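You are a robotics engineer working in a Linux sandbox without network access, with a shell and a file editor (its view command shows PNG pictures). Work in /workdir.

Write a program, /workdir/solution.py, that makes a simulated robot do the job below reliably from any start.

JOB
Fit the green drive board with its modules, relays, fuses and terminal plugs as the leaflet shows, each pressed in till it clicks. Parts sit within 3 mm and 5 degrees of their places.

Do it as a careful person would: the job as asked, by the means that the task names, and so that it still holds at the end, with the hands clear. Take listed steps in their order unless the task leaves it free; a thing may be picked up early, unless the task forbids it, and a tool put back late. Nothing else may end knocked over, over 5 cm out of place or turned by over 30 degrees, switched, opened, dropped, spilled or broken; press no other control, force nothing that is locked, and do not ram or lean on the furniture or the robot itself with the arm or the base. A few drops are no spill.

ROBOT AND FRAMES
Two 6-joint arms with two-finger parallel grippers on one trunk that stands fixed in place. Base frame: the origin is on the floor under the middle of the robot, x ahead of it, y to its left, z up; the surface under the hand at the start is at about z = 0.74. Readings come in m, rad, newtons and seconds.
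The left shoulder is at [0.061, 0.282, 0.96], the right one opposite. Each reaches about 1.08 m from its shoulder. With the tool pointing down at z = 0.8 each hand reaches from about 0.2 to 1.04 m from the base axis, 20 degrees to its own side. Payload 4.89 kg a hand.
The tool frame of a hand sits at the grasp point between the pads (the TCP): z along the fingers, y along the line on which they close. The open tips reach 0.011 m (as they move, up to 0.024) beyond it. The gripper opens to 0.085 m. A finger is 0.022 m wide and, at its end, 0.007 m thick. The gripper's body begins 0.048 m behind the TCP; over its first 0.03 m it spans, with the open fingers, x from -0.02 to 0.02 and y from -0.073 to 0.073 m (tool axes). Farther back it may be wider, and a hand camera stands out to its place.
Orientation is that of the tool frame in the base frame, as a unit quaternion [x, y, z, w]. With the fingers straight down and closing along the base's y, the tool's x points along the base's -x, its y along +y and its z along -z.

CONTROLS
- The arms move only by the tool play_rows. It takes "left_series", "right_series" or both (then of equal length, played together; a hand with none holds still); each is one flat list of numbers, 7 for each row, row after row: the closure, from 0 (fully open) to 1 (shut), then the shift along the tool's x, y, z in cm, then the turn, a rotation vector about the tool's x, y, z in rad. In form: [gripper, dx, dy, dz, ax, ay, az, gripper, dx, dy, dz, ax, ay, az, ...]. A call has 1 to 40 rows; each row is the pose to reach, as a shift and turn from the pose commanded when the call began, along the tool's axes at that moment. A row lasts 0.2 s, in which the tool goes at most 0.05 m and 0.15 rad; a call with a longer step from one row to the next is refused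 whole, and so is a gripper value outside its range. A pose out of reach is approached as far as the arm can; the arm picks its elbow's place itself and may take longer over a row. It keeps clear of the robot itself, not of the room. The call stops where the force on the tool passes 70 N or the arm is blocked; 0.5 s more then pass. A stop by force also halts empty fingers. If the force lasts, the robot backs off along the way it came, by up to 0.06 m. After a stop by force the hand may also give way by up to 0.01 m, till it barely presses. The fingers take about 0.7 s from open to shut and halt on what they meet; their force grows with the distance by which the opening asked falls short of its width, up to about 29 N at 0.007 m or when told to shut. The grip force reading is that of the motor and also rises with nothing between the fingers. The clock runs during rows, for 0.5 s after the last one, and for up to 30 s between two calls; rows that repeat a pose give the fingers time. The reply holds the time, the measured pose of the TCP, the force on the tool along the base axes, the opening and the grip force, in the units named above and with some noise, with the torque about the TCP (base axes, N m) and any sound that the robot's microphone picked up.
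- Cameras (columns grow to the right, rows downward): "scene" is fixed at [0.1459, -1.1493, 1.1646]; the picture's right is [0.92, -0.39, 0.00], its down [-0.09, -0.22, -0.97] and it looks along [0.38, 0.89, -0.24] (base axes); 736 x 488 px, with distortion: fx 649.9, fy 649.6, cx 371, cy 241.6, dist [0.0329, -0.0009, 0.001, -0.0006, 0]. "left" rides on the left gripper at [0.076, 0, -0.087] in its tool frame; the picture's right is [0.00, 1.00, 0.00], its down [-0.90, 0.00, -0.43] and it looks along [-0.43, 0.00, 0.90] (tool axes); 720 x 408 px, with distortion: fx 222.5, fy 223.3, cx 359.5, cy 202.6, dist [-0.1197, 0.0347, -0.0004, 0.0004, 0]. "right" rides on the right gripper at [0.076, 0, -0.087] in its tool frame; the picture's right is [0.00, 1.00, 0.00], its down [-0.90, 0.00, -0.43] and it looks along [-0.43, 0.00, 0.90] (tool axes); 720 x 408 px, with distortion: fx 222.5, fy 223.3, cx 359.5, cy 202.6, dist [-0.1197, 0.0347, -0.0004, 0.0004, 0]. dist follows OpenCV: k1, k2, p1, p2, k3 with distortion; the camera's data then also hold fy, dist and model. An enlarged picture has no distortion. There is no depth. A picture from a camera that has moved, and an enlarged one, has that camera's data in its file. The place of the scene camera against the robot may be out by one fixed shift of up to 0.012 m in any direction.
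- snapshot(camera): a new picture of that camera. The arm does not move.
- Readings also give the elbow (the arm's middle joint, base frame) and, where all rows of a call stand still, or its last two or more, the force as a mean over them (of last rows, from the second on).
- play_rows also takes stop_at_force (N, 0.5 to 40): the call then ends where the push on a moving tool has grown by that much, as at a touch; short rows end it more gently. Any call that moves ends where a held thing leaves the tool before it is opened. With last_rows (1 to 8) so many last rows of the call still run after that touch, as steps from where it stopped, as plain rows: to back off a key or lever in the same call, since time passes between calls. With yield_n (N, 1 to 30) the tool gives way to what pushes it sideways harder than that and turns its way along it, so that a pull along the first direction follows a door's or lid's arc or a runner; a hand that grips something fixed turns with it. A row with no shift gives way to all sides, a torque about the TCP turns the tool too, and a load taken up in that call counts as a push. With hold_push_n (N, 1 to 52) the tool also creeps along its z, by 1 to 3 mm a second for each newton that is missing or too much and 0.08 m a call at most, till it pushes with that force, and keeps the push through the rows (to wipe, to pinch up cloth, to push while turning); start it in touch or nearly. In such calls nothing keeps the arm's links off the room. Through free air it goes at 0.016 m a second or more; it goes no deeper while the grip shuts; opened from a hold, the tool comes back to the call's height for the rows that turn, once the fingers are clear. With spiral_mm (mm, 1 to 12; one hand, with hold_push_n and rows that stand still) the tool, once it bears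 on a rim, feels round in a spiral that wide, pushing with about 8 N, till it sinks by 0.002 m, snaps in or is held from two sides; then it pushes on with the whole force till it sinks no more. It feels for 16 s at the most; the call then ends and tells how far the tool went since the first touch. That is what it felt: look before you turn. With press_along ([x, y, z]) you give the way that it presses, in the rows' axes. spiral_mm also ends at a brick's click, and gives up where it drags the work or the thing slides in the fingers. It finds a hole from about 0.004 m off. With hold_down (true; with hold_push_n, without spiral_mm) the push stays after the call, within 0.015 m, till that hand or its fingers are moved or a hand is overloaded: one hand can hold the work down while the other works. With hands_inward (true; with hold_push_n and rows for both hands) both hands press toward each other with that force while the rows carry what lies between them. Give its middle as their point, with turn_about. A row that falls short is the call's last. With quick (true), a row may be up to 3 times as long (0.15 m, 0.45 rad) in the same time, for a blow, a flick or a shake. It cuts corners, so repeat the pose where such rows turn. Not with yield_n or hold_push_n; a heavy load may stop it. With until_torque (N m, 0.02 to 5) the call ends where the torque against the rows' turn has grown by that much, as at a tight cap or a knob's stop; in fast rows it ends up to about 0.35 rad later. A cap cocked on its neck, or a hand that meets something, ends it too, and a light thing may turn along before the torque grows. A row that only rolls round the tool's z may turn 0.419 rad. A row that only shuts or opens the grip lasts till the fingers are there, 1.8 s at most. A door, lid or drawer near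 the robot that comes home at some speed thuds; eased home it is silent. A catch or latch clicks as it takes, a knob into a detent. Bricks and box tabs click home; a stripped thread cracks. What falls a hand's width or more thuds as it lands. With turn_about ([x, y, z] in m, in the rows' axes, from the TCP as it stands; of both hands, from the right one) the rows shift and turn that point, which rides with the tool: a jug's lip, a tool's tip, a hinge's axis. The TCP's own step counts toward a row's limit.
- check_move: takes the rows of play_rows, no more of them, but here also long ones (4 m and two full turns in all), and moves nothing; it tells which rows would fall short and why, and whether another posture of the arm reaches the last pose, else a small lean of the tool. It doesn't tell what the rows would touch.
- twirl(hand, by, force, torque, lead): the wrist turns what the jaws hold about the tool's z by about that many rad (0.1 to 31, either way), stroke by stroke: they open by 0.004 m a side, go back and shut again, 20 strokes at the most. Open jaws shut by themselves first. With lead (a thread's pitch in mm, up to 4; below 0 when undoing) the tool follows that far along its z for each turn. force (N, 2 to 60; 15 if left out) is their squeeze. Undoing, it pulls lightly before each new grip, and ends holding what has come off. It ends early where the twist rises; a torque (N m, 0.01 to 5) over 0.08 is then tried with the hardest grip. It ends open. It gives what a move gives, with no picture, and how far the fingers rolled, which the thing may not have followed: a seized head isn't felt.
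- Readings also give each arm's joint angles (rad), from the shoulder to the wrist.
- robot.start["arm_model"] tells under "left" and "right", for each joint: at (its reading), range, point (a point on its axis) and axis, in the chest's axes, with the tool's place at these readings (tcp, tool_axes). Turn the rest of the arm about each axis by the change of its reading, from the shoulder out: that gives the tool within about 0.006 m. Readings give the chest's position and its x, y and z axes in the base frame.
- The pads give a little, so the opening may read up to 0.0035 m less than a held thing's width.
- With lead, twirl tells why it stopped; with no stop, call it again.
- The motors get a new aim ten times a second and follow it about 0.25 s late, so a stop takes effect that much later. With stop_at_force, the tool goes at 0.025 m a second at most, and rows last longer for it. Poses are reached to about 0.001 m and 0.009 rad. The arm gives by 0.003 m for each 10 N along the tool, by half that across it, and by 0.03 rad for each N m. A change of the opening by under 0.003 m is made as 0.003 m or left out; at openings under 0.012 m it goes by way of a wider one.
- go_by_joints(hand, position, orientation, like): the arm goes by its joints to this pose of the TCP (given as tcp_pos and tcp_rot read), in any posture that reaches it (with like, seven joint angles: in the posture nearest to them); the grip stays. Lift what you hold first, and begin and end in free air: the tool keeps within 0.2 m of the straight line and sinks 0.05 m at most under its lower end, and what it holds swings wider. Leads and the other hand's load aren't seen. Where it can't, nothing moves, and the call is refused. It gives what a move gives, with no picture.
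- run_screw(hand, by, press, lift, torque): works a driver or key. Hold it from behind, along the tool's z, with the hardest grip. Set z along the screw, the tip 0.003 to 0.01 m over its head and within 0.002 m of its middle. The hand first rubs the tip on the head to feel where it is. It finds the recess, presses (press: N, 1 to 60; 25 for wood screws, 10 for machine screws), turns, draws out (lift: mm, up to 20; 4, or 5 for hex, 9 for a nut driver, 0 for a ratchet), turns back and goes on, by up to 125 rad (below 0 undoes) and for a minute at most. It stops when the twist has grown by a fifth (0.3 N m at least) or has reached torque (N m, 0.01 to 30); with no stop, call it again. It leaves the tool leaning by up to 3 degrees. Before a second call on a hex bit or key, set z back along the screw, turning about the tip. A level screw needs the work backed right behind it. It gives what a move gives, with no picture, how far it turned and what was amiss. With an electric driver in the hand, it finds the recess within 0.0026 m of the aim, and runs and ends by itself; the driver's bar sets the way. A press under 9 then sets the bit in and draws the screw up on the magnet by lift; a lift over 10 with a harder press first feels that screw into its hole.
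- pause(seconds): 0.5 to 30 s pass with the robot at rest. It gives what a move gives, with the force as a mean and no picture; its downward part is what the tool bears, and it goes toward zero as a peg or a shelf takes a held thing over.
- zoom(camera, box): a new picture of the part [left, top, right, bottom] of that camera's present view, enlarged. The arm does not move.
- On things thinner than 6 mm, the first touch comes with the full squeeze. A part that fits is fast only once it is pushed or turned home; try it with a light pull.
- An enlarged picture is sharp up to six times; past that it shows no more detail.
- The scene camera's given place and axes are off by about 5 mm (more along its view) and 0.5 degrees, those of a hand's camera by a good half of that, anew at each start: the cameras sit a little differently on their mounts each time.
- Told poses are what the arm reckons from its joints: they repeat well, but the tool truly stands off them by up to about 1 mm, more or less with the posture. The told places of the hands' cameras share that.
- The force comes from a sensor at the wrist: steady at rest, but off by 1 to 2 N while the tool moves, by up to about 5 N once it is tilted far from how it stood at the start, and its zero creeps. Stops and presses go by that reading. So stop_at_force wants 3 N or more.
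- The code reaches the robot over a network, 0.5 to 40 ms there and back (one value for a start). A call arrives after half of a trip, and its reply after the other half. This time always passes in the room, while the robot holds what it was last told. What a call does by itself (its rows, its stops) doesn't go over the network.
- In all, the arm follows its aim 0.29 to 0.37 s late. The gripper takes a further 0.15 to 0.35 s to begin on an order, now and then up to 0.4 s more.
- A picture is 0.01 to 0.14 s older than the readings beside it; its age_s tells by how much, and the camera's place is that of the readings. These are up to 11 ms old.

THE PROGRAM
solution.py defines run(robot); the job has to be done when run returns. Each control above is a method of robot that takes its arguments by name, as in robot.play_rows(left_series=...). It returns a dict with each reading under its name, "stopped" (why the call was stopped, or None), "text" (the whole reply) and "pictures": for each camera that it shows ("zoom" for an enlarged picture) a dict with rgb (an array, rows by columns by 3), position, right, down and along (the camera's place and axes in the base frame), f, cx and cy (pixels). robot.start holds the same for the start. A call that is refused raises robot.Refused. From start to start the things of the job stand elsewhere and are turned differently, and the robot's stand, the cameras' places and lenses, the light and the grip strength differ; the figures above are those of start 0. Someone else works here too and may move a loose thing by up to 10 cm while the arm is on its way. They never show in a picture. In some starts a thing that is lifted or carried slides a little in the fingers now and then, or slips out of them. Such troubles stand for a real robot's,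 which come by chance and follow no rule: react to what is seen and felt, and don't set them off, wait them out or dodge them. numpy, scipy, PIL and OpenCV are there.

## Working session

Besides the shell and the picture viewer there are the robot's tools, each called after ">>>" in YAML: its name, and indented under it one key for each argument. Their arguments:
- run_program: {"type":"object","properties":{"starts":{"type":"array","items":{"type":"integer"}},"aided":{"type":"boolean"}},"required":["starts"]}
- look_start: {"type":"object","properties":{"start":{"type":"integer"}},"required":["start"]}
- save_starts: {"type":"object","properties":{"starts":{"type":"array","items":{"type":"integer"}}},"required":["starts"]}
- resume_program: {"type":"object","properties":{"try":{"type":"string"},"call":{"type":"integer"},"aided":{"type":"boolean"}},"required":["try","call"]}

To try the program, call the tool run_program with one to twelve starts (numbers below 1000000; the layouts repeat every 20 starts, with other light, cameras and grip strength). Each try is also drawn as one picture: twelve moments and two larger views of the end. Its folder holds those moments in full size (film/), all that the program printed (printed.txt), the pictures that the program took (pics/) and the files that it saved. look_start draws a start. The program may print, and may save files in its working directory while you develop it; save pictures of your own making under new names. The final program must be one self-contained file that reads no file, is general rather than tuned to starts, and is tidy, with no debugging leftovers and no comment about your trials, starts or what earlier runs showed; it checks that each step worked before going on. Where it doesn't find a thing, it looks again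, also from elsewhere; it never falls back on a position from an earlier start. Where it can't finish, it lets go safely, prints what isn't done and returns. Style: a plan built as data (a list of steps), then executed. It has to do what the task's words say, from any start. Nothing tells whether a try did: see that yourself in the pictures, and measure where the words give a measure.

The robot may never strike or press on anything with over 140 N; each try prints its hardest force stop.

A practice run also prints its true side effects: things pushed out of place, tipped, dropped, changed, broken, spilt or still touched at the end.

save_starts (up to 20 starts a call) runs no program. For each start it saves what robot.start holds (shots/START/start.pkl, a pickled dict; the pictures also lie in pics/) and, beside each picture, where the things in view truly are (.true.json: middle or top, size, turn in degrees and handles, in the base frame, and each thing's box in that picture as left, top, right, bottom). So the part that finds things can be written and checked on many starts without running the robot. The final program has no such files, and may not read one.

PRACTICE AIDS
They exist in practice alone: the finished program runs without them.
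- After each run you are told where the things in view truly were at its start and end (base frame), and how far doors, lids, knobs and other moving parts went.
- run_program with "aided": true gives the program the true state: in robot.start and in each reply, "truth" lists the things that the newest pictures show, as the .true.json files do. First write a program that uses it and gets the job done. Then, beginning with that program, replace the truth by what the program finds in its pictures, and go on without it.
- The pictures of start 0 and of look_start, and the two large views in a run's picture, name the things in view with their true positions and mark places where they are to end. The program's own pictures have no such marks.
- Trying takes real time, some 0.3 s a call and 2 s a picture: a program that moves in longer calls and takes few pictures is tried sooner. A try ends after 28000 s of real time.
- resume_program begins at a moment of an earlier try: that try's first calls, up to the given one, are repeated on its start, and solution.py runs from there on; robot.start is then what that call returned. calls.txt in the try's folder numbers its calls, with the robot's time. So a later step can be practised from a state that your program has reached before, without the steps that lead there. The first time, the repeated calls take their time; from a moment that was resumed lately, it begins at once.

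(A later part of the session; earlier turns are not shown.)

```bash
cd /workdir; cat src/p9_job.py
```

```text
# ---------------------------------------------------------------- the job

SURVEY = [(x, y) for y in (0.22, -0.28) for x in (0.76, 0.58, 0.38)]  # where the cameras look down from
SURVEY_HEIGHT = 1.053
ATTEMPTS = 14  # moves and mishaps allowed for one part
PRESS_FORCES = (28, 40)
ARM_GIVE = 0.6 * MM  # for each newton, at the most
FEELERS = (0.0, 0.0, -1.4 * MM, 1.4 * MM)  # how far to the side a part is offered to its place, try by try


def convincing(fit):
    return fit.edges > 0.4 and fit.colour > 0.2


def sure(fit):
    return fit.edges > 0.58 and fit.colour > 0.2


def lowest(shape, frame):
    return apply(frame, shape.corners)[:, 2].min()


def on_table(shape, frame):
    return shifted(frame, Z * (TABLE - lowest(shape, frame)))


class Job:
    def __init__(self, robot):
        self.arms = [Arm(robot, "right"), Arm(robot, "left")]  # the one at work comes first
        self.board = Fixture("board", Shape(bare_board(), BOARD_GRAIN))
        self.stand = Fixture("fuse stand", STAND)
        self.map = self.survey_views = None
        self.hints = {}  # for each kind of part, the poses in which one was seen, the likeliest first
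        self.board_views = []  # (arm, board's pose, view): the board as it should look
        self.board_in_doubt = False
        self.fitted = []  # the steps that are done
        self.grasp = None  # of the part that the hand has closed on
        self.taken_from = None  # the tool's pose when it did
        self.failed_grasps = []

    # ------------------------------------------------------------ getting to know the bench

    @property
    def known(self):
        return [fixture.thing for fixture in (self.board, self.stand) if fixture.frame is not None]

    def heights(self, margins=MARGINS[0]):
        return self.map.heights(self.known, margins) if self.map else np.zeros(MAP_SIZE, "f4")

    def use(self, arm):
        """Parks the other arm."""
        if arm is not self.arms[0]:
            self.arms.reverse()
        other = self.arms[1]
        if norm(other.tool[:3, 3] - other.park[:3, 3]) > 0.02:
            other.travel(other.park, self.heights())
        return arm

    def look(self, target, size, distance=0.2, slant=radians(10), turned=0.0, sight=radians(10), arms=None, load=None):
        """Brings a camera over the target and takes a picture."""
        heights = self.heights()
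        for arm in arms or sorted(self.arms, key=lambda arm: -arm.sign * target[1] - 0.15 * (arm is self.arms[0])):
            tool = arm.viewpoint(target, heights, distance, slant, np.clip(arm.azimuth, -1.5, 1.5) + turned, sight)
            if tool is not None:
                self.use(arm).travel(tool, heights, load)
                return arm.photo(target, size)
        raise Unseen("no camera can be brought there")

    def survey(self, shift=0.0):
        """Pictures of the whole bench from above."""
        views = []
        for arm in sorted(self.arms, key=lambda arm: -arm.sign):
            if self.map:
                self.use(arm)
            for x, y in SURVEY:
                if y * arm.sign > 0:
                    tool = pose(DOWN, (x + arm.mount[0, 3] - shift, y - shift * arm.sign, SURVEY_HEIGHT))
                    arm.follow(path(arm.sign, arm.tool, shifted(arm.tool, Z * max(0.0, SURVEY_HEIGHT - arm.tool[2, 3]))) or [])
                    arm.follow(path(arm.sign, arm.tool, tool))
                    views.append(arm.photo(np.array([x - shift + 0.07, y - shift * arm.sign, TABLE]), 0.44))
        self.survey_views, self.hints = views, {}

    def sightings(self, views, shape, count, rests=None):
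        """Fits of the shape at the strongest spots of its colours in the views, the best first."""
        height = min(apply(rest, shape.middle)[2] for rest in rests or shape.rests)
        wanted = None if shape is self.board.shape else partial(self.likely, shape)
        found = sorted(((strength, place, view) for view in views for strength, place in spots(view, shape, height, wanted)),
                       key=lambda spot: -spot[0] / sqrt(1 + 4 * norm(spot[1][:2] - spot[2].eye[:2])))
        places, fits = [], []
        for _, place, view in found:
            if len(fits) < count and all(norm(place - other) > shape.radius for other in places):
                places.append(place)
                fits.append(search_bench([view], shape, place, 0.012 + 0.35 * shape.radius, rests))
        return sorted(fits, key=lambda fit: -fit.score)

    def likely(self, shape, points):
        """How much the points count as places for the shape: not on the board or among tall things,
        and little on the tape if that has its colour."""
        local, where = abs(apply(inverse(self.board.frame), points)), cells(points)
        off_board = (local[..., 0] > 0.112) | (local[..., 1] > 0.076)
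        return off_board * (self.map.tall[where] == 0) * (1 - 0.8 * self.map.tape[where] * ("yellow" in shape.colours))

    def find_board(self):
        for shift in (0.0, 0.05, -0.04):
            self.survey(shift)
            if not self.map:
                for arm in self.arms:
                    arm.camera.gains = white_balance([view.rgb for view in self.survey_views if view.camera is arm.camera])
            fits = self.sightings(self.survey_views, self.board.shape, 3, rests=[np.eye(4)])
            if fits and fits[0].colour > 0.5:
                self.board.frame = pose(turn(atan2(fits[0].frame[1, 0], fits[0].frame[0, 0]) * Z), (*fits[0].frame[:2, 3], TABLE))
                return
        raise Trouble("the board is not to be seen")

    def calibrate(self, arm):
        """Looks at the board from four sides to learn how the arm's camera really sits."""
        shape = self.board.shape
        for _ in range(3):
            views, frames = [], []
            for azimuth, slant in ((-1.9, 22), (-0.6, 10), (0.6, 10), (1.9, 22)):
                views.append(self.look(apply(self.board.frame, shape.middle), 0.25, 0.24, radians(slant),
                                       azimuth - np.clip(arm.azimuth, -1.5, 1.5), radians(slant), [arm]))
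                frames.append(self.track(self.board, views[-1], freedom=UNCALIBRATED))
            for _ in range(3):
                frames = [refine([view], shape, frame, UNCALIBRATED, (3, 2, 1.5, 1, 1, 0.7)) for view, frame in zip(views, frames)]
                frames = [calibrate(views, shape, frames)] * len(views)
            if graded([Patch(view, shape, frames[0][:3, 3], 0) for view in views], frames[0]).edges > 0.68:
                self.board.frame = frames[0]
                return
            arm.camera.offset = np.eye(4)
        raise Trouble(f"the {arm.side} camera's pictures of the board do not agree")

    def prepare(self):
        self.find_board()
        first_seen = self.board.frame
        self.map = Map(self.survey_views, self.known)
        for arm in list(self.arms):
            self.calibrate(arm)
        stands = self.sightings(self.survey_views, STAND, 3, rests=[np.eye(4)])
        if stands and convincing(stands[0]):
            self.stand.frame = stands[0].frame
        self.map = Map(self.survey_views, [(self.board.shape, first_seen)] + self.known[1:])

    def track(self, fixture, view, screens=(), freedom=ON_BENCH):
        """Brings the fixture's pose up to date from a view, also if it has been moved; gives the pose."""
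        fit = search_near([view], fixture.shape, fixture.frame, 0.015, freedom, screens)
        if not sure(fit):
            moved = [search_near([view], fixture.shape, other.frame, 0.006, freedom, screens)
                     for other in self.sightings([view], fixture.shape, 2, rests=[np.eye(4)])]
            fit = best([fit] + moved)
        if not (convincing(fit) and fit.colour > 0.4):
            raise Unseen(f"the {fixture.name} is not where it was")
        fixture.frame = fit.frame
        return fit.frame

    def recover(self, fixture, load=None, screens=lambda view: ()):
        """Looks for a fixture that is no longer where it was, from higher up and from several sides."""
        for turned in (0.0, 1.5, -3.0):
            view = self.look(fixture.frame[:3, 3], 0.45, 0.33, turned=turned, arms=self.arms[:1], load=load)
            with suppress(Unseen):
                return self.track(fixture, view, screens(view))
        raise Trouble(f"the {fixture.name} is not to be seen")

    def view_board(self):
        """Takes two pictures of the whole board and keeps them for comparison."""
        arm, views = self.arms[0], []
        arm.open()
        for _ in range(4):
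            before = self.board.frame
            across = atan2(before[1, 1], before[0, 1]) - np.clip(arm.azimuth, -1.5, 1.5)
            turned, slant = ((across + pi / 2) % pi - pi / 2, 10) if not views else (-1.4 * np.sign(arm.azimuth), 30)
            view = self.look(apply(before, self.board.shape.middle), 0.25, 0.26, radians(slant), turned, radians(12), [arm])
            try:
                self.track(self.board, view)
            except Unseen:
                self.recover(self.board)
            views = views + [view] if norm(self.board.frame[:3, 3] - before[:3, 3]) < 0.01 else []
            if len(views) == 2:
                self.map.update(views, self.known)
                self.board_views = [(arm, self.board.frame, view) for view in views]
                return
        raise Trouble("the board does not stay in place")

    # ------------------------------------------------------------ finding a part

    def find(self, kind):
        """The pose of a loose part of this kind, from two close looks."""
        shape = PARTS[kind]
        for shift in (None, 0.0, 0.05, -0.04):
            if shift is not None:
                self.survey(shift)
                self.board_in_doubt = True
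            if kind not in self.hints:
                self.hints[kind] = [fit.frame for fit in self.sightings(self.survey_views, shape, 8) if fit.edges > 0.25]
            if self.board_in_doubt:
                frame = self.find_on_board(shape)
                if frame is not None:
                    return frame
                self.board_in_doubt = False
            while self.hints[kind]:
                with suppress(Unseen):
                    return self.inspect(shape, self.hints[kind].pop(0))
        raise Stuck("no such part is to be found")

    def inspect(self, shape, hint):
        """Looks closely at the hinted pose, and around it if the part is not there."""
        screens, expected = self.known, apply(hint, shape.middle)
        first = self.look(expected, 0.24)
        fits = [search_near([first], shape, hint, 0.008, ON_BENCH, screens)]
        if not sure(fits[0]):
            fits += self.sightings([first], shape, 3)
        guess = best(fits)
        if guess.colour < 0.15:
            raise Unseen("nothing of its colour is there")
        place = apply(guess.frame, shape.middle)
        views = [first, self.second_look(place)]
        fit = search_near(views, shape, guess.frame, 0.006, ON_BENCH, screens)
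        other = search_bench(views, shape, place, 0.012, screens=screens)
        fit = other if other.score > 1.05 * fit.score else fit
        if not sure(fit):
            other = search_anyhow(views, shape, place, 0.02, screens)
            fit = other if other.score > 1.1 * fit.score and lowest(shape, other.frame) > TABLE - 2 * MM else fit
        if not convincing(fit) or self.is_fitted(shape, fit.frame):
            raise Unseen("no loose part of its shape is there")
        self.map.update(views[:1], self.known, [(shape, fit.frame)])
        return on_table(shape, fit.frame) if lowest(shape, fit.frame) < TABLE + 2 * MM else fit.frame

    def is_fitted(self, shape, frame):
        middle = apply(inverse(self.board.frame) @ frame, shape.middle)
        return any(norm(apply(seat(step), PARTS[step.kind].middle) - middle) < 0.015 for step in self.fitted)

    def second_look(self, place, slant=33):
        arm = self.arms[0]
        return self.look(place, 0.1, 0.23, radians(slant), -1.2 * np.sign(arm.azimuth), radians(18), [arm])

    def find_on_board(self, shape):
        """Compares the board with how it looked, and gives the pose of a part that has come to lie on it."""
        views = []
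        for arm, frame, earlier in self.board_views:
            self.use(arm).travel(earlier.tool, self.heights())
            views.append(arm.photo(apply(frame, self.board.shape.middle), 0.25))
            with suppress(Unseen):
                if norm(self.track(self.board, views[-1])[:3, 3] - frame[:3, 3]) < 2 * MM:
                    views[-1].before = earlier

        def near_board(points):
            return (abs(apply(inverse(self.board.frame), points))[..., :2] < (0.135, 0.1)).all(-1)

        screens = self.known
        for _, place in spots(views[0], shape, DECK * MM + 0.012, near_board)[:3]:
            fit = search_anyhow(views, shape, place, 0.026, screens)
            if fit.edges > 0.22 and fit.colour > 0.1 and not self.is_fitted(shape, fit.frame):
                place = apply(fit.frame, shape.middle)
                close = [self.look(place, 0.1, arms=self.arms[:1]), self.second_look(place, 28)]
                fit = search_near(close + views, shape, fit.frame, 0.004, FREE, screens)
                if fit.edges > 0.35:
                    return fit.frame
        return None

    # ------------------------------------------------------------ moving a part

    def planner(self, step, margins=MARGINS[0]):
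        return Planner(step, self.arms, self.board, self.stand, self.heights(margins))

    def glance(self, arm, shape, frame):
        """The pose of a part under the hand, if it is about where it is expected."""
        middle = apply(frame, shape.middle)
        views = [arm.photo(middle, 0.07)]
        near = refine(views, shape, frame, AS_KNOWN, (2, 1.5, 1, 1, 0.8, 0.6), self.known)
        fit = graded([Patch(views[0], shape, middle, 0.003)], near, self.known)
        if not sure(fit):
            other = search_near(views, shape, frame, 0.003, AS_KNOWN, self.known)
            fit = other if other.edges > fit.edges + 0.1 else fit
        return fit.frame if fit.edges > 0.4 and norm(apply(fit.frame, shape.middle) - middle) < 4 * MM else None

    def pick(self, planner, move, frame):
        """Takes hold of the part; gives the grasp as it came out."""
        arm, grasp = self.use(move.arm), move.grasp
        arm.open(grasp.width + move.gap)
        arm.travel(arm.aloft(frame @ grasp.tool, arm.width), planner.heights)
        frame = self.glance(arm, planner.shape, frame)
        if frame is None:
            raise Trouble("the part is not where it was")
        self.failed_grasps.append(grasp)
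        goal = frame @ grasp.tool
        arm.line_up(goal)
        if arm.feel(goal, 4 * MM, GUARD_FORCE)["stopped"] and arm.tool[2, 3] > goal[2, 3] + 1.5 * MM:
            raise Trouble("the fingers met something on the way down")
        if arm.tool[2, 3] > goal[2, 3] + 0.5 * MM:
            arm.feel(goal, MM, GUARD_FORCE)
        arm.shut()
        if abs(arm.width - grasp.width) > 3 * MM:
            arm.open(grasp.width + move.gap)
            raise Trouble("the fingers did not close on the part as expected")
        self.failed_grasps.pop()
        self.taken_from = arm.tool
        drift = inverse(arm.tool) @ goal
        return Grasp(grasp.tool @ inverse(pose(position=drift[:3, 3] * (1, 0, 1))), grasp.width)

    def measure_hold(self, arm, shape, grasp):
        """The grasp as the camera shows it now, for the part may have slid in the fingers."""
        frame = arm.tool @ inverse(grasp.tool)
        earlier = arm.tool[:3, :3] @ -self.taken_from[2, :3]
        downs = [-Z] if earlier @ -Z > 0.95 else [-Z, earlier - Z, earlier]
        fit = search_hold(arm.photo(apply(frame, shape.middle), 2 * shape.radius + 0.025), shape, frame, downs)
        if fit.edges < 0.3:
            raise Trouble("the part does not sit in the fingers as it should")
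        return Grasp(inverse(fit.frame) @ arm.tool, arm.width if abs(arm.width - grasp.width) > 2 * MM else grasp.width)

    def look_under(self, step, move):
        """Looks past the held part at its place, and brings fixture and map up to date."""
        def held(view):
            return [(PARTS[step.kind], view.tool @ inverse(move.grasp.tool))]

        view = move.arm.photo(apply(move.fixture.frame, move.place[:3, 3]), 0.15)
        try:
            if move.fixture is not BARE_BENCH:
                self.track(move.fixture, view, held(view))
            self.map.update([view], self.known, held=held(view))
        except Unseen:
            self.recover(move.fixture, load_of(PARTS[step.kind], move.grasp), held)

    def bring(self, step, move):
        """Carries the part over its place, and looks at hold and place; gives the Move as it then stands."""
        arm, shape = move.arm, PARTS[step.kind]
        for _ in range(5):
            load = load_of(shape, move.grasp)
            arm.travel(arm.aloft(move.tool, arm.width, load), self.heights(), load)
            self.grasp = self.measure_hold(arm, shape, move.grasp)
            move = move._replace(grasp=self.grasp)
            self.look_under(step, move)
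            gaps = (self.planner(step, margins).gap_at(move) for margins in MARGINS)
            move = move._replace(gap=next(filter(None, gaps), 0))
            if not move.gap:
                move = self.planner(step).move_from_hand(arm, self.grasp)
                if move is None:
                    break
            elif norm(move.tool[:2, 3] - arm.tool[:2, 3]) < 0.012 and angle_between(move.tool, arm.tool) < 0.12:
                return move
        raise Trouble("there is no room to set the part down as it is held")

    def lower(self, move, aside):
        """Brings the part straight down to just above its place; gives the tool's pose for the place."""
        arm, above = move.arm, (6 if move.fixture is BARE_BENCH else 13) * MM
        goal = shifted(move.tool, aside * unit(np.cross(move.tool[:3, 1], Z)))
        arm.line_up(goal)
        return None if arm.feel(shifted(goal, Z * above), 5 * MM, GUARD_FORCE)["stopped"] else goal

    def release(self, move):
        move.arm.open(move.grasp.width + move.gap)
        self.grasp = None
        move.arm.rise(0.05)

    def set_down(self, step, move, goal):
        """Sets the part on the bench or into the stand; says whether it went down all the way."""
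        move.arm.feel(shifted(goal, -6 * MM * Z), 1.5 * MM, 3)
        if move.arm.tool[2, 3] > goal[2, 3] + 4 * MM and move.fixture is self.stand:
            return False
        self.hints[step.kind].insert(0, move.fixture.frame @ move.place)
        self.release(move)
        return True

    def press(self, step, move, goal):
        """Presses the part into its socket. Gives None if it does not go in; else lets go and says whether it is home."""
        for force in PRESS_FORCES:
            clicked = "snap" in move.arm.feel(shifted(goal, -Z * (force * ARM_GIVE + 3 * MM)), 1.5 * MM, force)["text"]
            left = move.arm.tool[2, 3] - goal[2, 3]
            if clicked or left > 6 * MM:
                break
        if not clicked and left > 1.5 * MM:
            return None
        self.release(move)
        if clicked:
            return True
        seen = self.glance(move.arm, PARTS[step.kind], self.board.frame @ move.place)
        self.board_in_doubt = seen is None or self.in_socket(step, seen) is None
        return not self.board_in_doubt

    def in_socket(self, step, frame):
        """The pose of the part straight over its seat, if that is about where it stands; else None."""
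        for half in half_turns(PARTS[step.kind]):
            place = self.board.frame @ seat(step) @ half
            off = frame[:3, 3] - place[:3, 3]
            if norm(off[:2]) < 3 * MM and off[2] < 6 * MM and angle_between(frame, place) < radians(9):
                return shifted(place, Z * max(0.0, off[2]))
        return None

    def advance(self, step):
        """Finds the part and makes one move with it; says whether it is now fitted."""
        frame = self.find(step.kind)
        started = self.in_socket(step, frame)
        frame = frame if started is None else started
        self.hints[step.kind].insert(0, frame)
        for margins in MARGINS:
            planner = self.planner(step, margins)
            move = planner.first_move(frame, failed=self.failed_grasps)
            if move:
                break
        else:
            raise Trouble("no hand can get at the part")
        self.grasp = self.pick(planner, move, frame)
        self.hints[step.kind].pop(0)
        move = move._replace(grasp=self.grasp)
        if started is not None and move.fixture is self.board:
            home = self.press(step, move, shifted(move.arm.tool, Z * (move.tool[2, 3] - move.arm.tool[2, 3])))
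            if home is not None:
                return home
        for aside in FEELERS:
            move.arm.rise(0.02)
            move = self.bring(step, move)
            goal = self.lower(move, aside)
            if goal is None:
                continue
            if move.fixture is not self.board:
                if self.set_down(step, move, goal):
                    return False
            elif (home := self.press(step, move, goal)) is not None:
                return home
        raise Trouble(f"the part does not go into its place in the {move.fixture.name}")

    def let_go(self, step):
        """Sets what the hand holds on a free spot, tilted as it was taken, and lifts the open hand clear."""
        arm, shape = self.arms[0], PARTS[step.kind]
        if self.grasp:
            load = load_of(shape, self.grasp)
            for spot in self.planner(step).free_spots(arm.tool[:3, 3]) * arm.holding:
                with suppress(Trouble):
                    arm.rise(0.02)
                    arm.travel(self.over(spot, load), self.heights(), load)
                    break
            with suppress(Trouble):
                for _ in range(3):
                    if not arm.holding or arm.feel(shifted(arm.tool, -0.1 * Z), 3 * MM, 3)["stopped"]:
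                        break
            below = on_table(shape, arm.tool @ inverse(self.grasp.tool))
            self.hints[step.kind].insert(0, below)
            self.grasp, self.board_in_doubt = None, norm(below[:2, 3] - self.board.frame[:2, 3]) < 0.2
        if arm.closure:
            arm.open(min(arm.width + GAPS[1], OPENING))
        arm.rise(max(0.01, arm.aloft(arm.tool, arm.width)[2, 3] - arm.tool[2, 3]))

    def over(self, spot, load):
        """A tool pose over the spot, tilted as when it took its load, from which it can go down to the bench."""
        arm, heights = self.arms[0], self.heights()
        for yaw in sorted(steps(pi, pi / 6), key=abs):
            tool = pose(turn(yaw * Z) @ self.taken_from[:3, :3], spot + 0.03 * Z)
            if arm.fits(tool, OPENING, heights) and arm.fits(arm.aloft(tool, arm.width, load), arm.width, heights):
                return arm.aloft(tool, arm.width, load)
        raise Trouble("the hand has no room there")

    def fit(self, step):
        """Moves the step's part until it is fitted, and takes it into the model of the board."""
        self.failed_grasps = []
        for _ in range(ATTEMPTS):
            try:
                self.arms[0].open()
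                if self.advance(step):
                    self.fitted.append(step)
                    solids = self.board.shape.solids + PARTS[step.kind].solids_at(seat(step))
                    self.board.shape, self.board_in_doubt = Shape(solids, BOARD_GRAIN), False
                    return
            except Trouble as trouble:
                print(f"{step.name}: {trouble}")
                with suppress(Trouble):
                    self.let_go(step)
        raise Stuck("too many attempts failed")

    def finish(self):
        for arm in self.arms:
            with suppress(Trouble):
                arm.open()
                arm.travel(arm.park, self.heights())


def run(robot):
    job = Job(robot)
    try:
        job.prepare()
        for step in PLAN:
            with suppress(Trouble):
                job.view_board()
            job.fit(step)
            print(f"fitted: {step.name}")
    except (Trouble, Stuck) as trouble:
        print(f"stopped, as {trouble}; not fitted: {', '.join(step.name for step in PLAN if step not in job.fitted)}")
    job.finish()
```

```bash
cd /workdir; cat src/p4_vision.py
```

```text
# ---------------------------------------------------------------- colours

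# Each colour as it looks where the bench reads BENCH: its tones, and how much white sheen it can take.
BENCH = np.array([84.0, 110.0, 108.0])
COLOURS = {
    "bench": ([(84, 110, 108)], 0),
    "tape": ([(187, 150, 55)], 15),
    "red": ([(126, 28, 28), (176, 51, 49)], 110),
    "blue": ([(25, 55, 125), (58, 97, 165)], 110),
    "purple": ([(61, 38, 79), (66, 30, 98), (127, 84, 158)], 110),
    "pcb": ([(46, 95, 58), (34, 92, 50)], 110),
    "green": ([(58, 130, 64)], 45),
    "yellow": ([(194, 155, 29), (178, 166, 45)], 45),
    "orange": ([(189, 94, 31), (178, 108, 40)], 45),
    "pink": ([(188, 110, 126), (175, 130, 146)], 30),
    "brass": ([(117, 84, 28), (170, 125, 40)], 15),
    "grey": ([(102, 101, 97), (130, 130, 126)], 0),
    "metal": ([(110, 104, 94), (190, 183, 168)], 0),
    "white": ([(167, 162, 147), (208, 202, 185)], 0),
    "dark": ([(61, 59, 54)], 0),
    "black": ([(20, 20, 19), (36, 34, 32)], 0),
    "beige": ([(186, 175, 148), (150, 140, 118)], 0),
}
TONE_START, TONE_STEP, TONE_COUNT = np.array([-1.3, -1.8, 2.5]), np.array([0.03, 0.03, 0.12]), (104, 108, 28)


def tone(rgb):
    """Red against green, blue against both, and brightness, all as logarithms."""
    return np.log(rgb + 12) @ np.array([[1, -1, 0], [-0.5, -0.5, 1], [1 / 3, 1 / 3, 1 / 3]], "f4").T


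@lru_cache(maxsize=None)
def tone_table(colour):
    """How well each tone matches the colour, in any light."""
    bases, sheen = COLOURS[colour]
    axes = [(start + step * np.arange(count)).astype("f4") for start, step, count in zip(TONE_START, TONE_STEP, TONE_COUNT)]
    table = np.zeros(TONE_COUNT, "f4")
    for base, shade, white in product(bases, (0.5, 0.65, 0.8, 1, 1.25), np.linspace(0, sqrt(sheen), 1 + sheen // 12) ** 2):
        centre = tone(np.minimum(np.multiply(base, shade) + white, 255))
        spread = 0.07 + 0.08 * norm(centre[:2])
        a, b, light = (np.exp(-0.5 * ((axis - c) / s) ** 2) for axis, c, s in zip(axes, centre, (spread, spread, 0.2)))
        table = np.maximum(table, (a[:, None, None] * b[:, None] * light).astype("f4"))
    return np.minimum(1.5 * table, 1).astype("f2").ravel()


def tone_numbers(rgb):
    cells = np.clip(np.round((tone(rgb) - TONE_START) / TONE_STEP), 0, np.subtract(TONE_COUNT, 1)).astype(int)
    return np.ravel_multi_index(np.moveaxis(cells, -1, 0), TONE_COUNT)


def matches(numbers, colour):
    return tone_table(colour)[numbers].astype("f4")


def white_balance(images):
    """The gains that make the bench, which fills most of these pictures, read BENCH."""
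    pixels = np.vstack([cv2.blur(image, (5, 5))[::5, ::5].reshape(-1, 3) for image in images]).astype("f4")
    usual = np.median(pixels, axis=0)
    for tolerance in (0.2, 0.1, 0.06):
        usual = np.median(pixels[norm((tone(pixels) - tone(usual))[:, :2]) < tolerance], axis=0)
    return (BENCH / usual).astype("f4")


# ---------------------------------------------------------------- pictures

class Camera:
    """What is learnt about a hand camera: how it sits off its told pose, and its colour gains."""

    def __init__(self):
        self.offset, self.gains = np.eye(4), np.ones(3, "f4")


def camera_frame(picture):
    axes = Rotation.from_matrix(np.c_[picture["right"], picture["down"], picture["along"]]).as_matrix()
    return pose(axes, picture["position"])


class View:
    """An enlarged picture of a hand camera. before may hold the same view from an earlier time."""

    def __init__(self, picture, camera, tool, width):
        self.rgb, self.focal, self.centre = picture["rgb"], picture["f"], np.array([picture["cx"], picture["cy"]])
        self.told, self.camera, self.before = camera_frame(picture), camera, None
        self.tool, self.fingers = tool, fingers(round(width / MM))
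        self.size = np.array(self.rgb.shape[1::-1])

    @property
    def frame(self):
        return self.told @ self.camera.offset

    @property
    def eye(self):
        return self.frame[:3, 3]

    @cached_property
    def gains(self):
        """The camera's gains, corrected for this picture's exposure if it shows enough of the bench."""
        pixels = cv2.blur(self.rgb, (5, 5))[::6, ::6].reshape(-1, 3) * self.camera.gains
        bench = pixels[norm((tone(pixels) - tone(BENCH))[:, :2]) < 0.09]
        exposure = np.median(bench.sum(1)) / BENCH.sum() if len(bench) > 0.1 * len(pixels) else 1
        return self.camera.gains / np.float32(np.clip(exposure, 0.7, 1.8))

    def project(self, points):
        local = apply(inverse(self.frame), points)
        return self.focal * local[..., :2] / np.maximum(local[..., 2:], 1e-3) + self.centre

    def sample(self, points, pitch):
        """The balanced colours at an array of points spaced by pitch, and which of them are in plain sight."""
        pixels = self.project(points).astype("f4")
        blur = 0.4 * pitch * self.focal / norm(points.reshape(-1, 3).mean(0) - self.eye)
        rgb = cv2.remap(cv2.GaussianBlur(self.rgb, (0, 0), max(blur, 0.8)), pixels, None, cv2.INTER_LINEAR,
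                        borderMode=cv2.BORDER_REPLICATE)
        seen = cv2.remap(1 - self.silhouette(self.fingers, self.tool, 4), pixels, None, cv2.INTER_NEAREST)
        return rgb * self.gains, seen > 0

    def silhouette(self, shape, frame, margin):
        """A mask of the pixels that the shape covers, grown by margin pixels."""
        mask = np.zeros(self.rgb.shape[:2], "u1")
        for solid in shape.solids:
            corners = np.clip(self.project(apply(frame, np.vstack([solid.lower, solid.upper]))), -2e4, 2e4)
            cv2.fillConvexPoly(mask, cv2.convexHull(np.round(corners).astype("i4")), 1)
        return cv2.dilate(mask, disc(margin))

    def shows(self, points, screens=()):
        """Which points lie in the picture, and not behind the fingers or the (shape, frame) screens."""
        pixels = self.project(points)
        shown = ((pixels > 4) & (pixels < self.size - 5)).all(1)
        for shape, frame, margin in [(self.fingers, self.tool, 0.8 * MM)] + [(*screen, 0) for screen in screens]:
            eye = apply(inverse(frame), self.eye)
            shown &= shape.cast(eye, apply(inverse(frame), points) - eye, margin).min(1) > 0.998
        return shown


def disc(radius):
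    return cv2.getStructuringElement(cv2.MORPH_ELLIPSE, (2 * int(radius) + 1,) * 2)


def evidence(view, points, pitch, colours):
    """For each colour, how much more the view shows it than the background at an array of points; with the samples."""
    rgb, seen = view.sample(points, pitch)
    numbers = tone_numbers(rgb)
    background = matches(numbers, "bench")
    if view.before is not None:
        earlier = np.sqrt(view.before.sample(points, pitch)[0] + 8)
        change = np.min([norm(np.sqrt(rgb + 8) - np.roll(earlier, by, (0, 1))) for by in product((-1, 0, 1), repeat=2)], axis=0)
        background = np.maximum(background, np.exp(-(change / 0.9) ** 2))
    return [(matches(numbers, colour) * (1 - background) - background) * seen for colour in colours], rgb, seen


# ---------------------------------------------------------------- finding a shape's pose

Fit = namedtuple("Fit", "frame score colour edges")  # colour, edges: how well each agrees in the worst view
EDGE_WAYS = 8
EDGE_WORTH = 4 * MM  # an edge counts like a strip of the right colour this wide
EDGE_DOUBT = 2 * MM  # of each edge point; generous, as neighbours err alike

# How far a fit may shift along, and turn about, each axis; for things in the hand, the tool's axes.
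ON_BENCH = (0.01, 0.01, 0.1 * MM, 0.001, 0.001, 0.2)
AS_KNOWN = (2 * MM, 2 * MM, 0.1 * MM, 0.003, 0.003, 0.05)
UNCALIBRATED = (0.01, 0.01, 0.01, 0.02, 0.02, 0.1)
FREE = (0.01, 0.01, 0.01, 0.3, 0.3, 0.3)
APART = (0.5 * MM, 0.5 * MM, 0.5 * MM, 0.001, 0.001, 0.001)
IN_HAND = (0.5 * MM, MM, 0.45 * MM, 0.03, 0.02, 0.015)
SLID = (0.4 * MM, MM, 1.2 * MM, 0.03, 0.02, 0.015)


class Patch:
    """The part of a view around a point, resampled as layers: one for each colour and each edge direction."""

    def __init__(self, view, shape, middle, reach):
        self.view, self.shape, self.eye = view, shape, view.eye
        self.axes = aligning(Z, unit(middle - self.eye))
        self.focal = norm(middle - self.eye) / shape.grain
        self.half = int(1.15 * (shape.radius + reach) / shape.grain) + 3
        fine = (np.arange(4 * self.half + 2) - 2 * self.half - 0.5) * shape.grain / 2
        points = middle + fine[None, :, None] * self.axes[:, 0] + fine[:, None, None] * self.axes[:, 1]
        layers, rgb, seen = evidence(view, points, shape.grain / 2, shape.colours)
        across, down = (cv2.Sobel(np.sqrt(rgb + 8), -1, *order) / 4 for order in ((1, 0), (0, 1)))
        plus, cross = np.sum(across ** 2 - down ** 2, -1), 2 * np.sum(across * down, -1)
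        seen = cv2.erode(seen.astype("u1"), disc(2))
        for way in np.arange(EDGE_WAYS) * 2 * pi / EDGE_WAYS:
            strength = np.sqrt(np.maximum(-plus * cos(way) - cross * sin(way), 0))
            layers.append((cv2.dilate(np.clip(strength / 1.5 - 0.1, 0, 1), disc(1)) - 0.3) * seen)
        self.layers = np.stack([cv2.resize(layer.astype("f4"), None, fx=0.5, fy=0.5, interpolation=cv2.INTER_AREA)
                                for layer in layers])

    def cells(self, points):
        local = (points - self.eye) @ self.axes
        return self.focal * local[..., :2] / local[..., 2:] + self.half

    def scores(self, frame, reach):
        """How well the shape fits when it is shifted across the patch by up to reach cells."""
        surface, colours, edge, ways = self.shape.look(apply(inverse(frame), self.eye))
        ways = ways @ frame[:3, :3].T @ self.axes
        ways = np.round(np.arctan2(ways[:, 1], ways[:, 0]) / pi * EDGE_WAYS).astype(int) % EDGE_WAYS
        windows = sliding_window_view(self.layers, (2 * reach + 1,) * 2, axis=(1, 2))
        total, grain = 0, self.shape.grain
        for points, layer, worth in ((surface, colours, (1.6 * grain) ** 2),
                                     (edge, len(self.shape.colours) + ways, EDGE_WORTH * grain)):
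            u, v = np.clip(np.round(self.cells(apply(frame, points))).astype(int) - reach, 0, windows.shape[1] - 1).T
            total = total + worth * windows[layer, v, u].sum(0)
        return total

    def grade(self, frame, screens):
        """The score of a pose, its mean colour evidence, and the share of its edges that are there."""
        surface, colours = self.shape.surface(apply(inverse(frame), self.eye), self.shape.grain)
        surface = apply(frame, surface)
        u, v = np.clip(np.round(self.cells(surface)).astype(int), 0, 2 * self.half).T
        colour = self.layers[colours, v, u][self.view.shows(surface, screens)]
        _, _, miss, strength, crisp = find_edges(self.view, self.shape, frame, self.shape.grain, screens)
        support = strength * np.exp(-(miss / (0.4 * self.shape.grain)) ** 2)
        score = self.shape.grain * (self.shape.grain * colour.sum() + EDGE_WORTH * crisp @ (support - 0.3))
        return score, colour.sum() / max(len(colour), len(surface) / 4), crisp @ support / (crisp.sum() + 5)


def find_edges(view, shape, frame, reach, screens=()):
    """Looks for the shape's edges within reach of where the pose puts them.

    Gives the edge points, the normals of the planes through them and the eye, how far along
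    these the edges were found, how strong they are, and how crisp they should be.
    """
    points, ways, crisp = shape.outline(apply(inverse(frame), view.eye))
    points, ways = apply(frame, points), ways @ frame[:3, :3].T
    normals = np.cross(ways, unit(points - view.eye))
    keep = view.shows(points, screens) & (norm(normals) > 0.3)
    points, ways, normals, crisp = points[keep], ways[keep], unit(normals[keep]), crisp[keep]
    if not keep.any():
        return points, normals, crisp, crisp, crisp
    pitch = max(norm(points.mean(0) - view.eye) / view.focal, reach / 12)
    offsets = steps(max(reach, 1.5 * pitch) + 2 * pitch, pitch)
    lines = points[:, None] + offsets[:, None] * normals[:, None]
    soft = softened(view)
    profile = np.mean([cv2.remap(soft, view.project(lines + aside * pitch * ways[:, None]).astype("f4"), None,
                                 cv2.INTER_LINEAR, borderMode=cv2.BORDER_REPLICATE) for aside in (-1.5, 0, 1.5)], axis=0)
    slope, offsets = norm(profile[:, 2:] - profile[:, :-2]), offsets[2:-2]
    left, middle, right = slope[:, :-2], slope[:, 1:-1], slope[:, 2:]
    peak = (middle > left) & (middle >= right)
    best = np.arange(len(points)), np.argmax(
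        peak * np.minimum(middle, 2 + 0.2 * middle) * np.exp(-0.5 * (offsets / (0.6 * reach)) ** 2), axis=1)
    left, middle, right = left[best], middle[best], right[best]
    miss = offsets[best[1]] + pitch * np.clip(0.5 * (left - right) / np.minimum(left - 2 * middle + right, -1e-6), -0.5, 0.5)
    return points, normals, miss, np.clip((middle - 0.25) / 0.8, 0, 1) * peak[best], crisp


@lru_cache(maxsize=4)
def softened(view):
    return cv2.GaussianBlur(np.sqrt(view.rgb * view.gains + 8), (0, 0), 0.8)


def refine(views, shape, frame, freedom, reaches, screens=(), axes=np.eye(3)):
    """Draws the pose onto the edges in the views. freedom is given along the axes, reaches in mm."""
    stiffness, moved = 1 / np.square(freedom), np.zeros(6)
    for reach in np.multiply(reaches, MM):
        middle = apply(frame, shape.middle)
        normal_matrix, pull = np.diag(stiffness), -stiffness * moved
        for view in views:
            points, normals, miss, strength, crisp = find_edges(view, shape, frame, reach, screens)
            slopes = np.c_[normals @ axes, np.cross(points - middle, normals) @ axes]
            trust = 1 / (1 + (miss / (0.35 * reach)) ** 2) ** 2
            weights = strength * crisp * trust * len(trust) / (trust.sum() + 1) / EDGE_DOUBT ** 2
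            normal_matrix += slopes.T @ (slopes * weights[:, None])
            pull += slopes.T @ (weights * miss)
        change = np.linalg.solve(normal_matrix, pull)
        moved += change
        frame = shape.centred(turn(axes @ change[3:]) @ frame[:3, :3], middle + axes @ change[:3])
    return frame


def graded(patches, frame, screens=()):
    """The Fit of a pose. Where there are several views, each may see the shape a little apart."""
    frames = [refine([patch.view], patch.shape, frame, APART, (1.5, 1), screens) for patch in patches if len(patches) > 1]
    scores, colours, edges = zip(*(patch.grade(own, screens) for patch, own in zip(patches, frames or [frame])))
    return Fit(frame, sum(scores), min(colours), min(edges))


def best(fits):
    return max(fits, key=lambda fit: fit.score)


def search(views, shape, frames, shifts, freedom, screens=(), keep=6):
    """Tries every frame at every shift, refines the best that differ, and gives the best Fit of those."""
    middle = np.mean([apply(frame, shape.middle) for frame in frames], axis=0)
    patches = [Patch(view, shape, middle, norm(shifts).max() + 0.005) for view in views]
    moves = [np.round(patch.cells(middle + shifts) - patch.half).astype(int) for patch in patches]
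    reach, tried = abs(np.array(moves)).max(), []
    for frame in frames:
        total = sum(patch.scores(frame, reach)[move[:, 1] + reach, move[:, 0] + reach] for patch, move in zip(patches, moves))
        tried.append((total.max(), shifted(frame, shifts[total.argmax()])))
    chosen = []
    for _, frame in sorted(tried, key=lambda entry: -entry[0]):
        twins = [frame, frame @ pose(turn(pi * Z))] if shape.symmetric else [frame]
        if len(chosen) < keep and all(angle_between(twin, other) > 0.25 for twin in twins for other in chosen):
            chosen.append(frame)
    reaches = np.array([2, 2, 1.5, 1, 1, 0.6]) * shape.grain / MM
    fits = [graded(patches, refine(views, shape, frame, freedom, reaches, screens), screens) for frame in chosen]
    return graded(patches, refine(views, shape, best(fits).frame, freedom, (1, 0.8, 0.6), screens), screens)


def search_near(views, shape, frame, reach, freedom, screens=()):
    """The best Fit close to an expected pose."""
    middle, pitch = apply(frame, shape.middle), 2 * shape.grain / shape.radius
    frames = [shape.centred(turn(yaw * Z) @ frame[:3, :3], middle) for yaw in steps(2 * pitch, pitch)]
    return search(views, shape, frames, level_shifts(reach, shape.grain), freedom, screens, keep=1)


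def level_shifts(reach, pitch):
    shifts = grid(steps(reach, pitch), steps(reach, pitch), [0])
    return shifts[norm(shifts) <= reach]


def search_bench(views, shape, place, reach, rests=None, screens=()):
    """The best Fit among the poses in which the shape rests on the bench near the place."""
    count = int(min(72, 1.8 * shape.radius / shape.grain))
    frames = [pose(turn(2 * pi * k / count * Z), (place[0], place[1], TABLE)) @ rest
              for rest in rests or shape.rests for k in range(count)]
    return search(views, shape, frames, level_shifts(reach, shape.grain), ON_BENCH, screens)


def search_anyhow(views, shape, place, reach, screens=()):
    """The best Fit in any attitude, near the place in space; this takes two views."""
    frames = [shape.centred(turn(k * pi / 10 * Z) @ aligning(up, Z), place) for up in directions(130) for k in range(20)]
    shifts = grid(*[steps(reach, shape.grain)] * 3)
    return search(views, shape, frames, shifts[norm(shifts) <= reach], FREE, screens, keep=16)


def search_hold(view, shape, frame, downs):
    """The best Fit of a held part. It may have turned a little, or slid along one of the downward directions."""
    middle, (x, y, _) = apply(frame, shape.middle), view.tool[:3, :3].T
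    patches = [Patch(view, shape, middle, 0.015)]

    def trial(guess, doubt, nudge=0.0, freedom=IN_HAND, axes=view.tool[:3, :3]):
        """How credible the guess is, and its Fit."""
        found = refine([view], shape, shifted(guess, nudge), freedom, (2, 1.5, 1.2, 1, 0.8, 0.6, 0.5), axes=axes)
        strayed = (apply(found, shape.middle) - apply(guess, shape.middle)) @ axes / freedom[:3]
        fit = graded(patches, found)
        return fit.edges - doubt - 0.006 * strayed @ strayed, fit

    across = unit(np.cross(middle - view.eye, y))
    trials = [trial(frame, 0, nudge * MM * across) for nudge in (0, -1.2, 1.2)]
    if max(credit for credit, _ in trials) < 0.72:
        for vector in (-0.08 * x, 0.08 * x, -0.2 * y, -0.1 * y, 0.1 * y, 0.2 * y):
            trials.append(trial(shape.centred(turn(vector) @ frame[:3, :3], middle), 0.18 + 0.5 * norm(vector)))
        for down, drop, aside in product(downs, range(4, 13, 2), (-2, 0, 2)):
            way = unit(down - down @ y * y)
            doubt = 0.05 + 0.008 * drop + 0.01 * abs(aside) + 0.1 * (abs(way @ across) < 0.45)
            trials.append(trial(shifted(frame, (drop * way + aside * y) * MM), doubt, 0, SLID, np.c_[np.cross(y, way), y, way]))
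    return max(trials, key=lambda entry: entry[0])[1]


def spots(view, shape, height, wanted=None):
    """(strength, place) wherever the view shows the shape's colours gathered with bench around, the strongest first."""
    pitch, size = 2 * MM, int(shape.radius / MM)
    points = ground(view, pitch) + height * Z
    layers, _, seen = evidence(view, points, pitch, shape.colours)
    taken = (np.max(layers, axis=0) > -0.3) & seen
    layers = dict(zip(shape.colours, np.clip(layers, 0, 1) * (1 if wanted is None else wanted(points))))
    own, every = (cv2.GaussianBlur(layer.astype("f4"), (0, 0), size / 6)
                  for layer in (layers[shape.solids[0].colour], np.max(list(layers.values()), axis=0)))
    near, wide = (cv2.blur(taken.astype("f4"), (side, side)) * side ** 2 for side in (size, 2 * size))
    amount = (own + np.minimum(every, 3 * own)) * (1 - 0.9 * (wide - near) / (3 * size ** 2)) ** 2
    peaks = (own > 0.02) & (amount == cv2.dilate(amount, np.ones((3 * size // 4,) * 2)))
    return sorted(zip(amount[peaks], points[peaks]), key=lambda spot: -spot[0])


def ground(view, pitch):
    """An array of points on the bench that covers what the view shows of it steeply enough."""
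    rays = np.c_[(grid((0, 1), (0, 1)) * view.size - view.centre) / view.focal, np.ones(4)] @ view.frame[:3, :3].T
    ends = view.eye[:2] + (view.eye[2] - TABLE) * np.clip(rays[:, :2] / np.maximum(-rays[:, 2:], 0.1), -1.4, 1.4)
    xs, ys = (np.arange(round(low / pitch), round(high / pitch)) * pitch for low, high in zip(ends.min(0), ends.max(0)))
    return grid(xs, ys, [TABLE]).reshape(len(xs), len(ys), 3)


def calibrate(views, board, frames):
    """Sets the camera's offset so that all views agree on one level board on the bench, and gives its pose.

    frames holds the board's pose as fitted in each view.
    """
    camera, marks = views[0].camera, []
    for view, frame in zip(views, frames):
        points, normals, miss, strength, crisp = find_edges(view, board, frame, 0.7 * MM)
        seen = apply(inverse(view.frame), points + miss[:, None] * normals)
        planes = normals @ view.frame[:3, :3]
        weights = np.sqrt(strength * crisp / (1 + (miss / (0.3 * MM)) ** 2)) / MM
        marks.append((view.told, apply(inverse(frame), points), planes, np.sum(seen * planes, 1), weights))

    def unpack(x):
        return pose(turn(x[3:6]), x[:3]), pose(turn(x[8] * Z), (x[6], x[7], TABLE))

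    def misses(x):
        offset, common = unpack(x)
        return np.concatenate([x[:6] / np.repeat([3 * MM, 0.005], 3)] + [
            weights * (np.sum(apply(inverse(told @ offset) @ common, points) * planes, 1) - depth)
            for told, points, planes, depth, weights in marks])

    start = np.r_[np.zeros(6), frames[0][:2, 3], atan2(frames[0][1, 0], frames[0][0, 0])]
    camera.offset, common = unpack(least_squares(misses, start, x_scale=MM).x)
    return common
```

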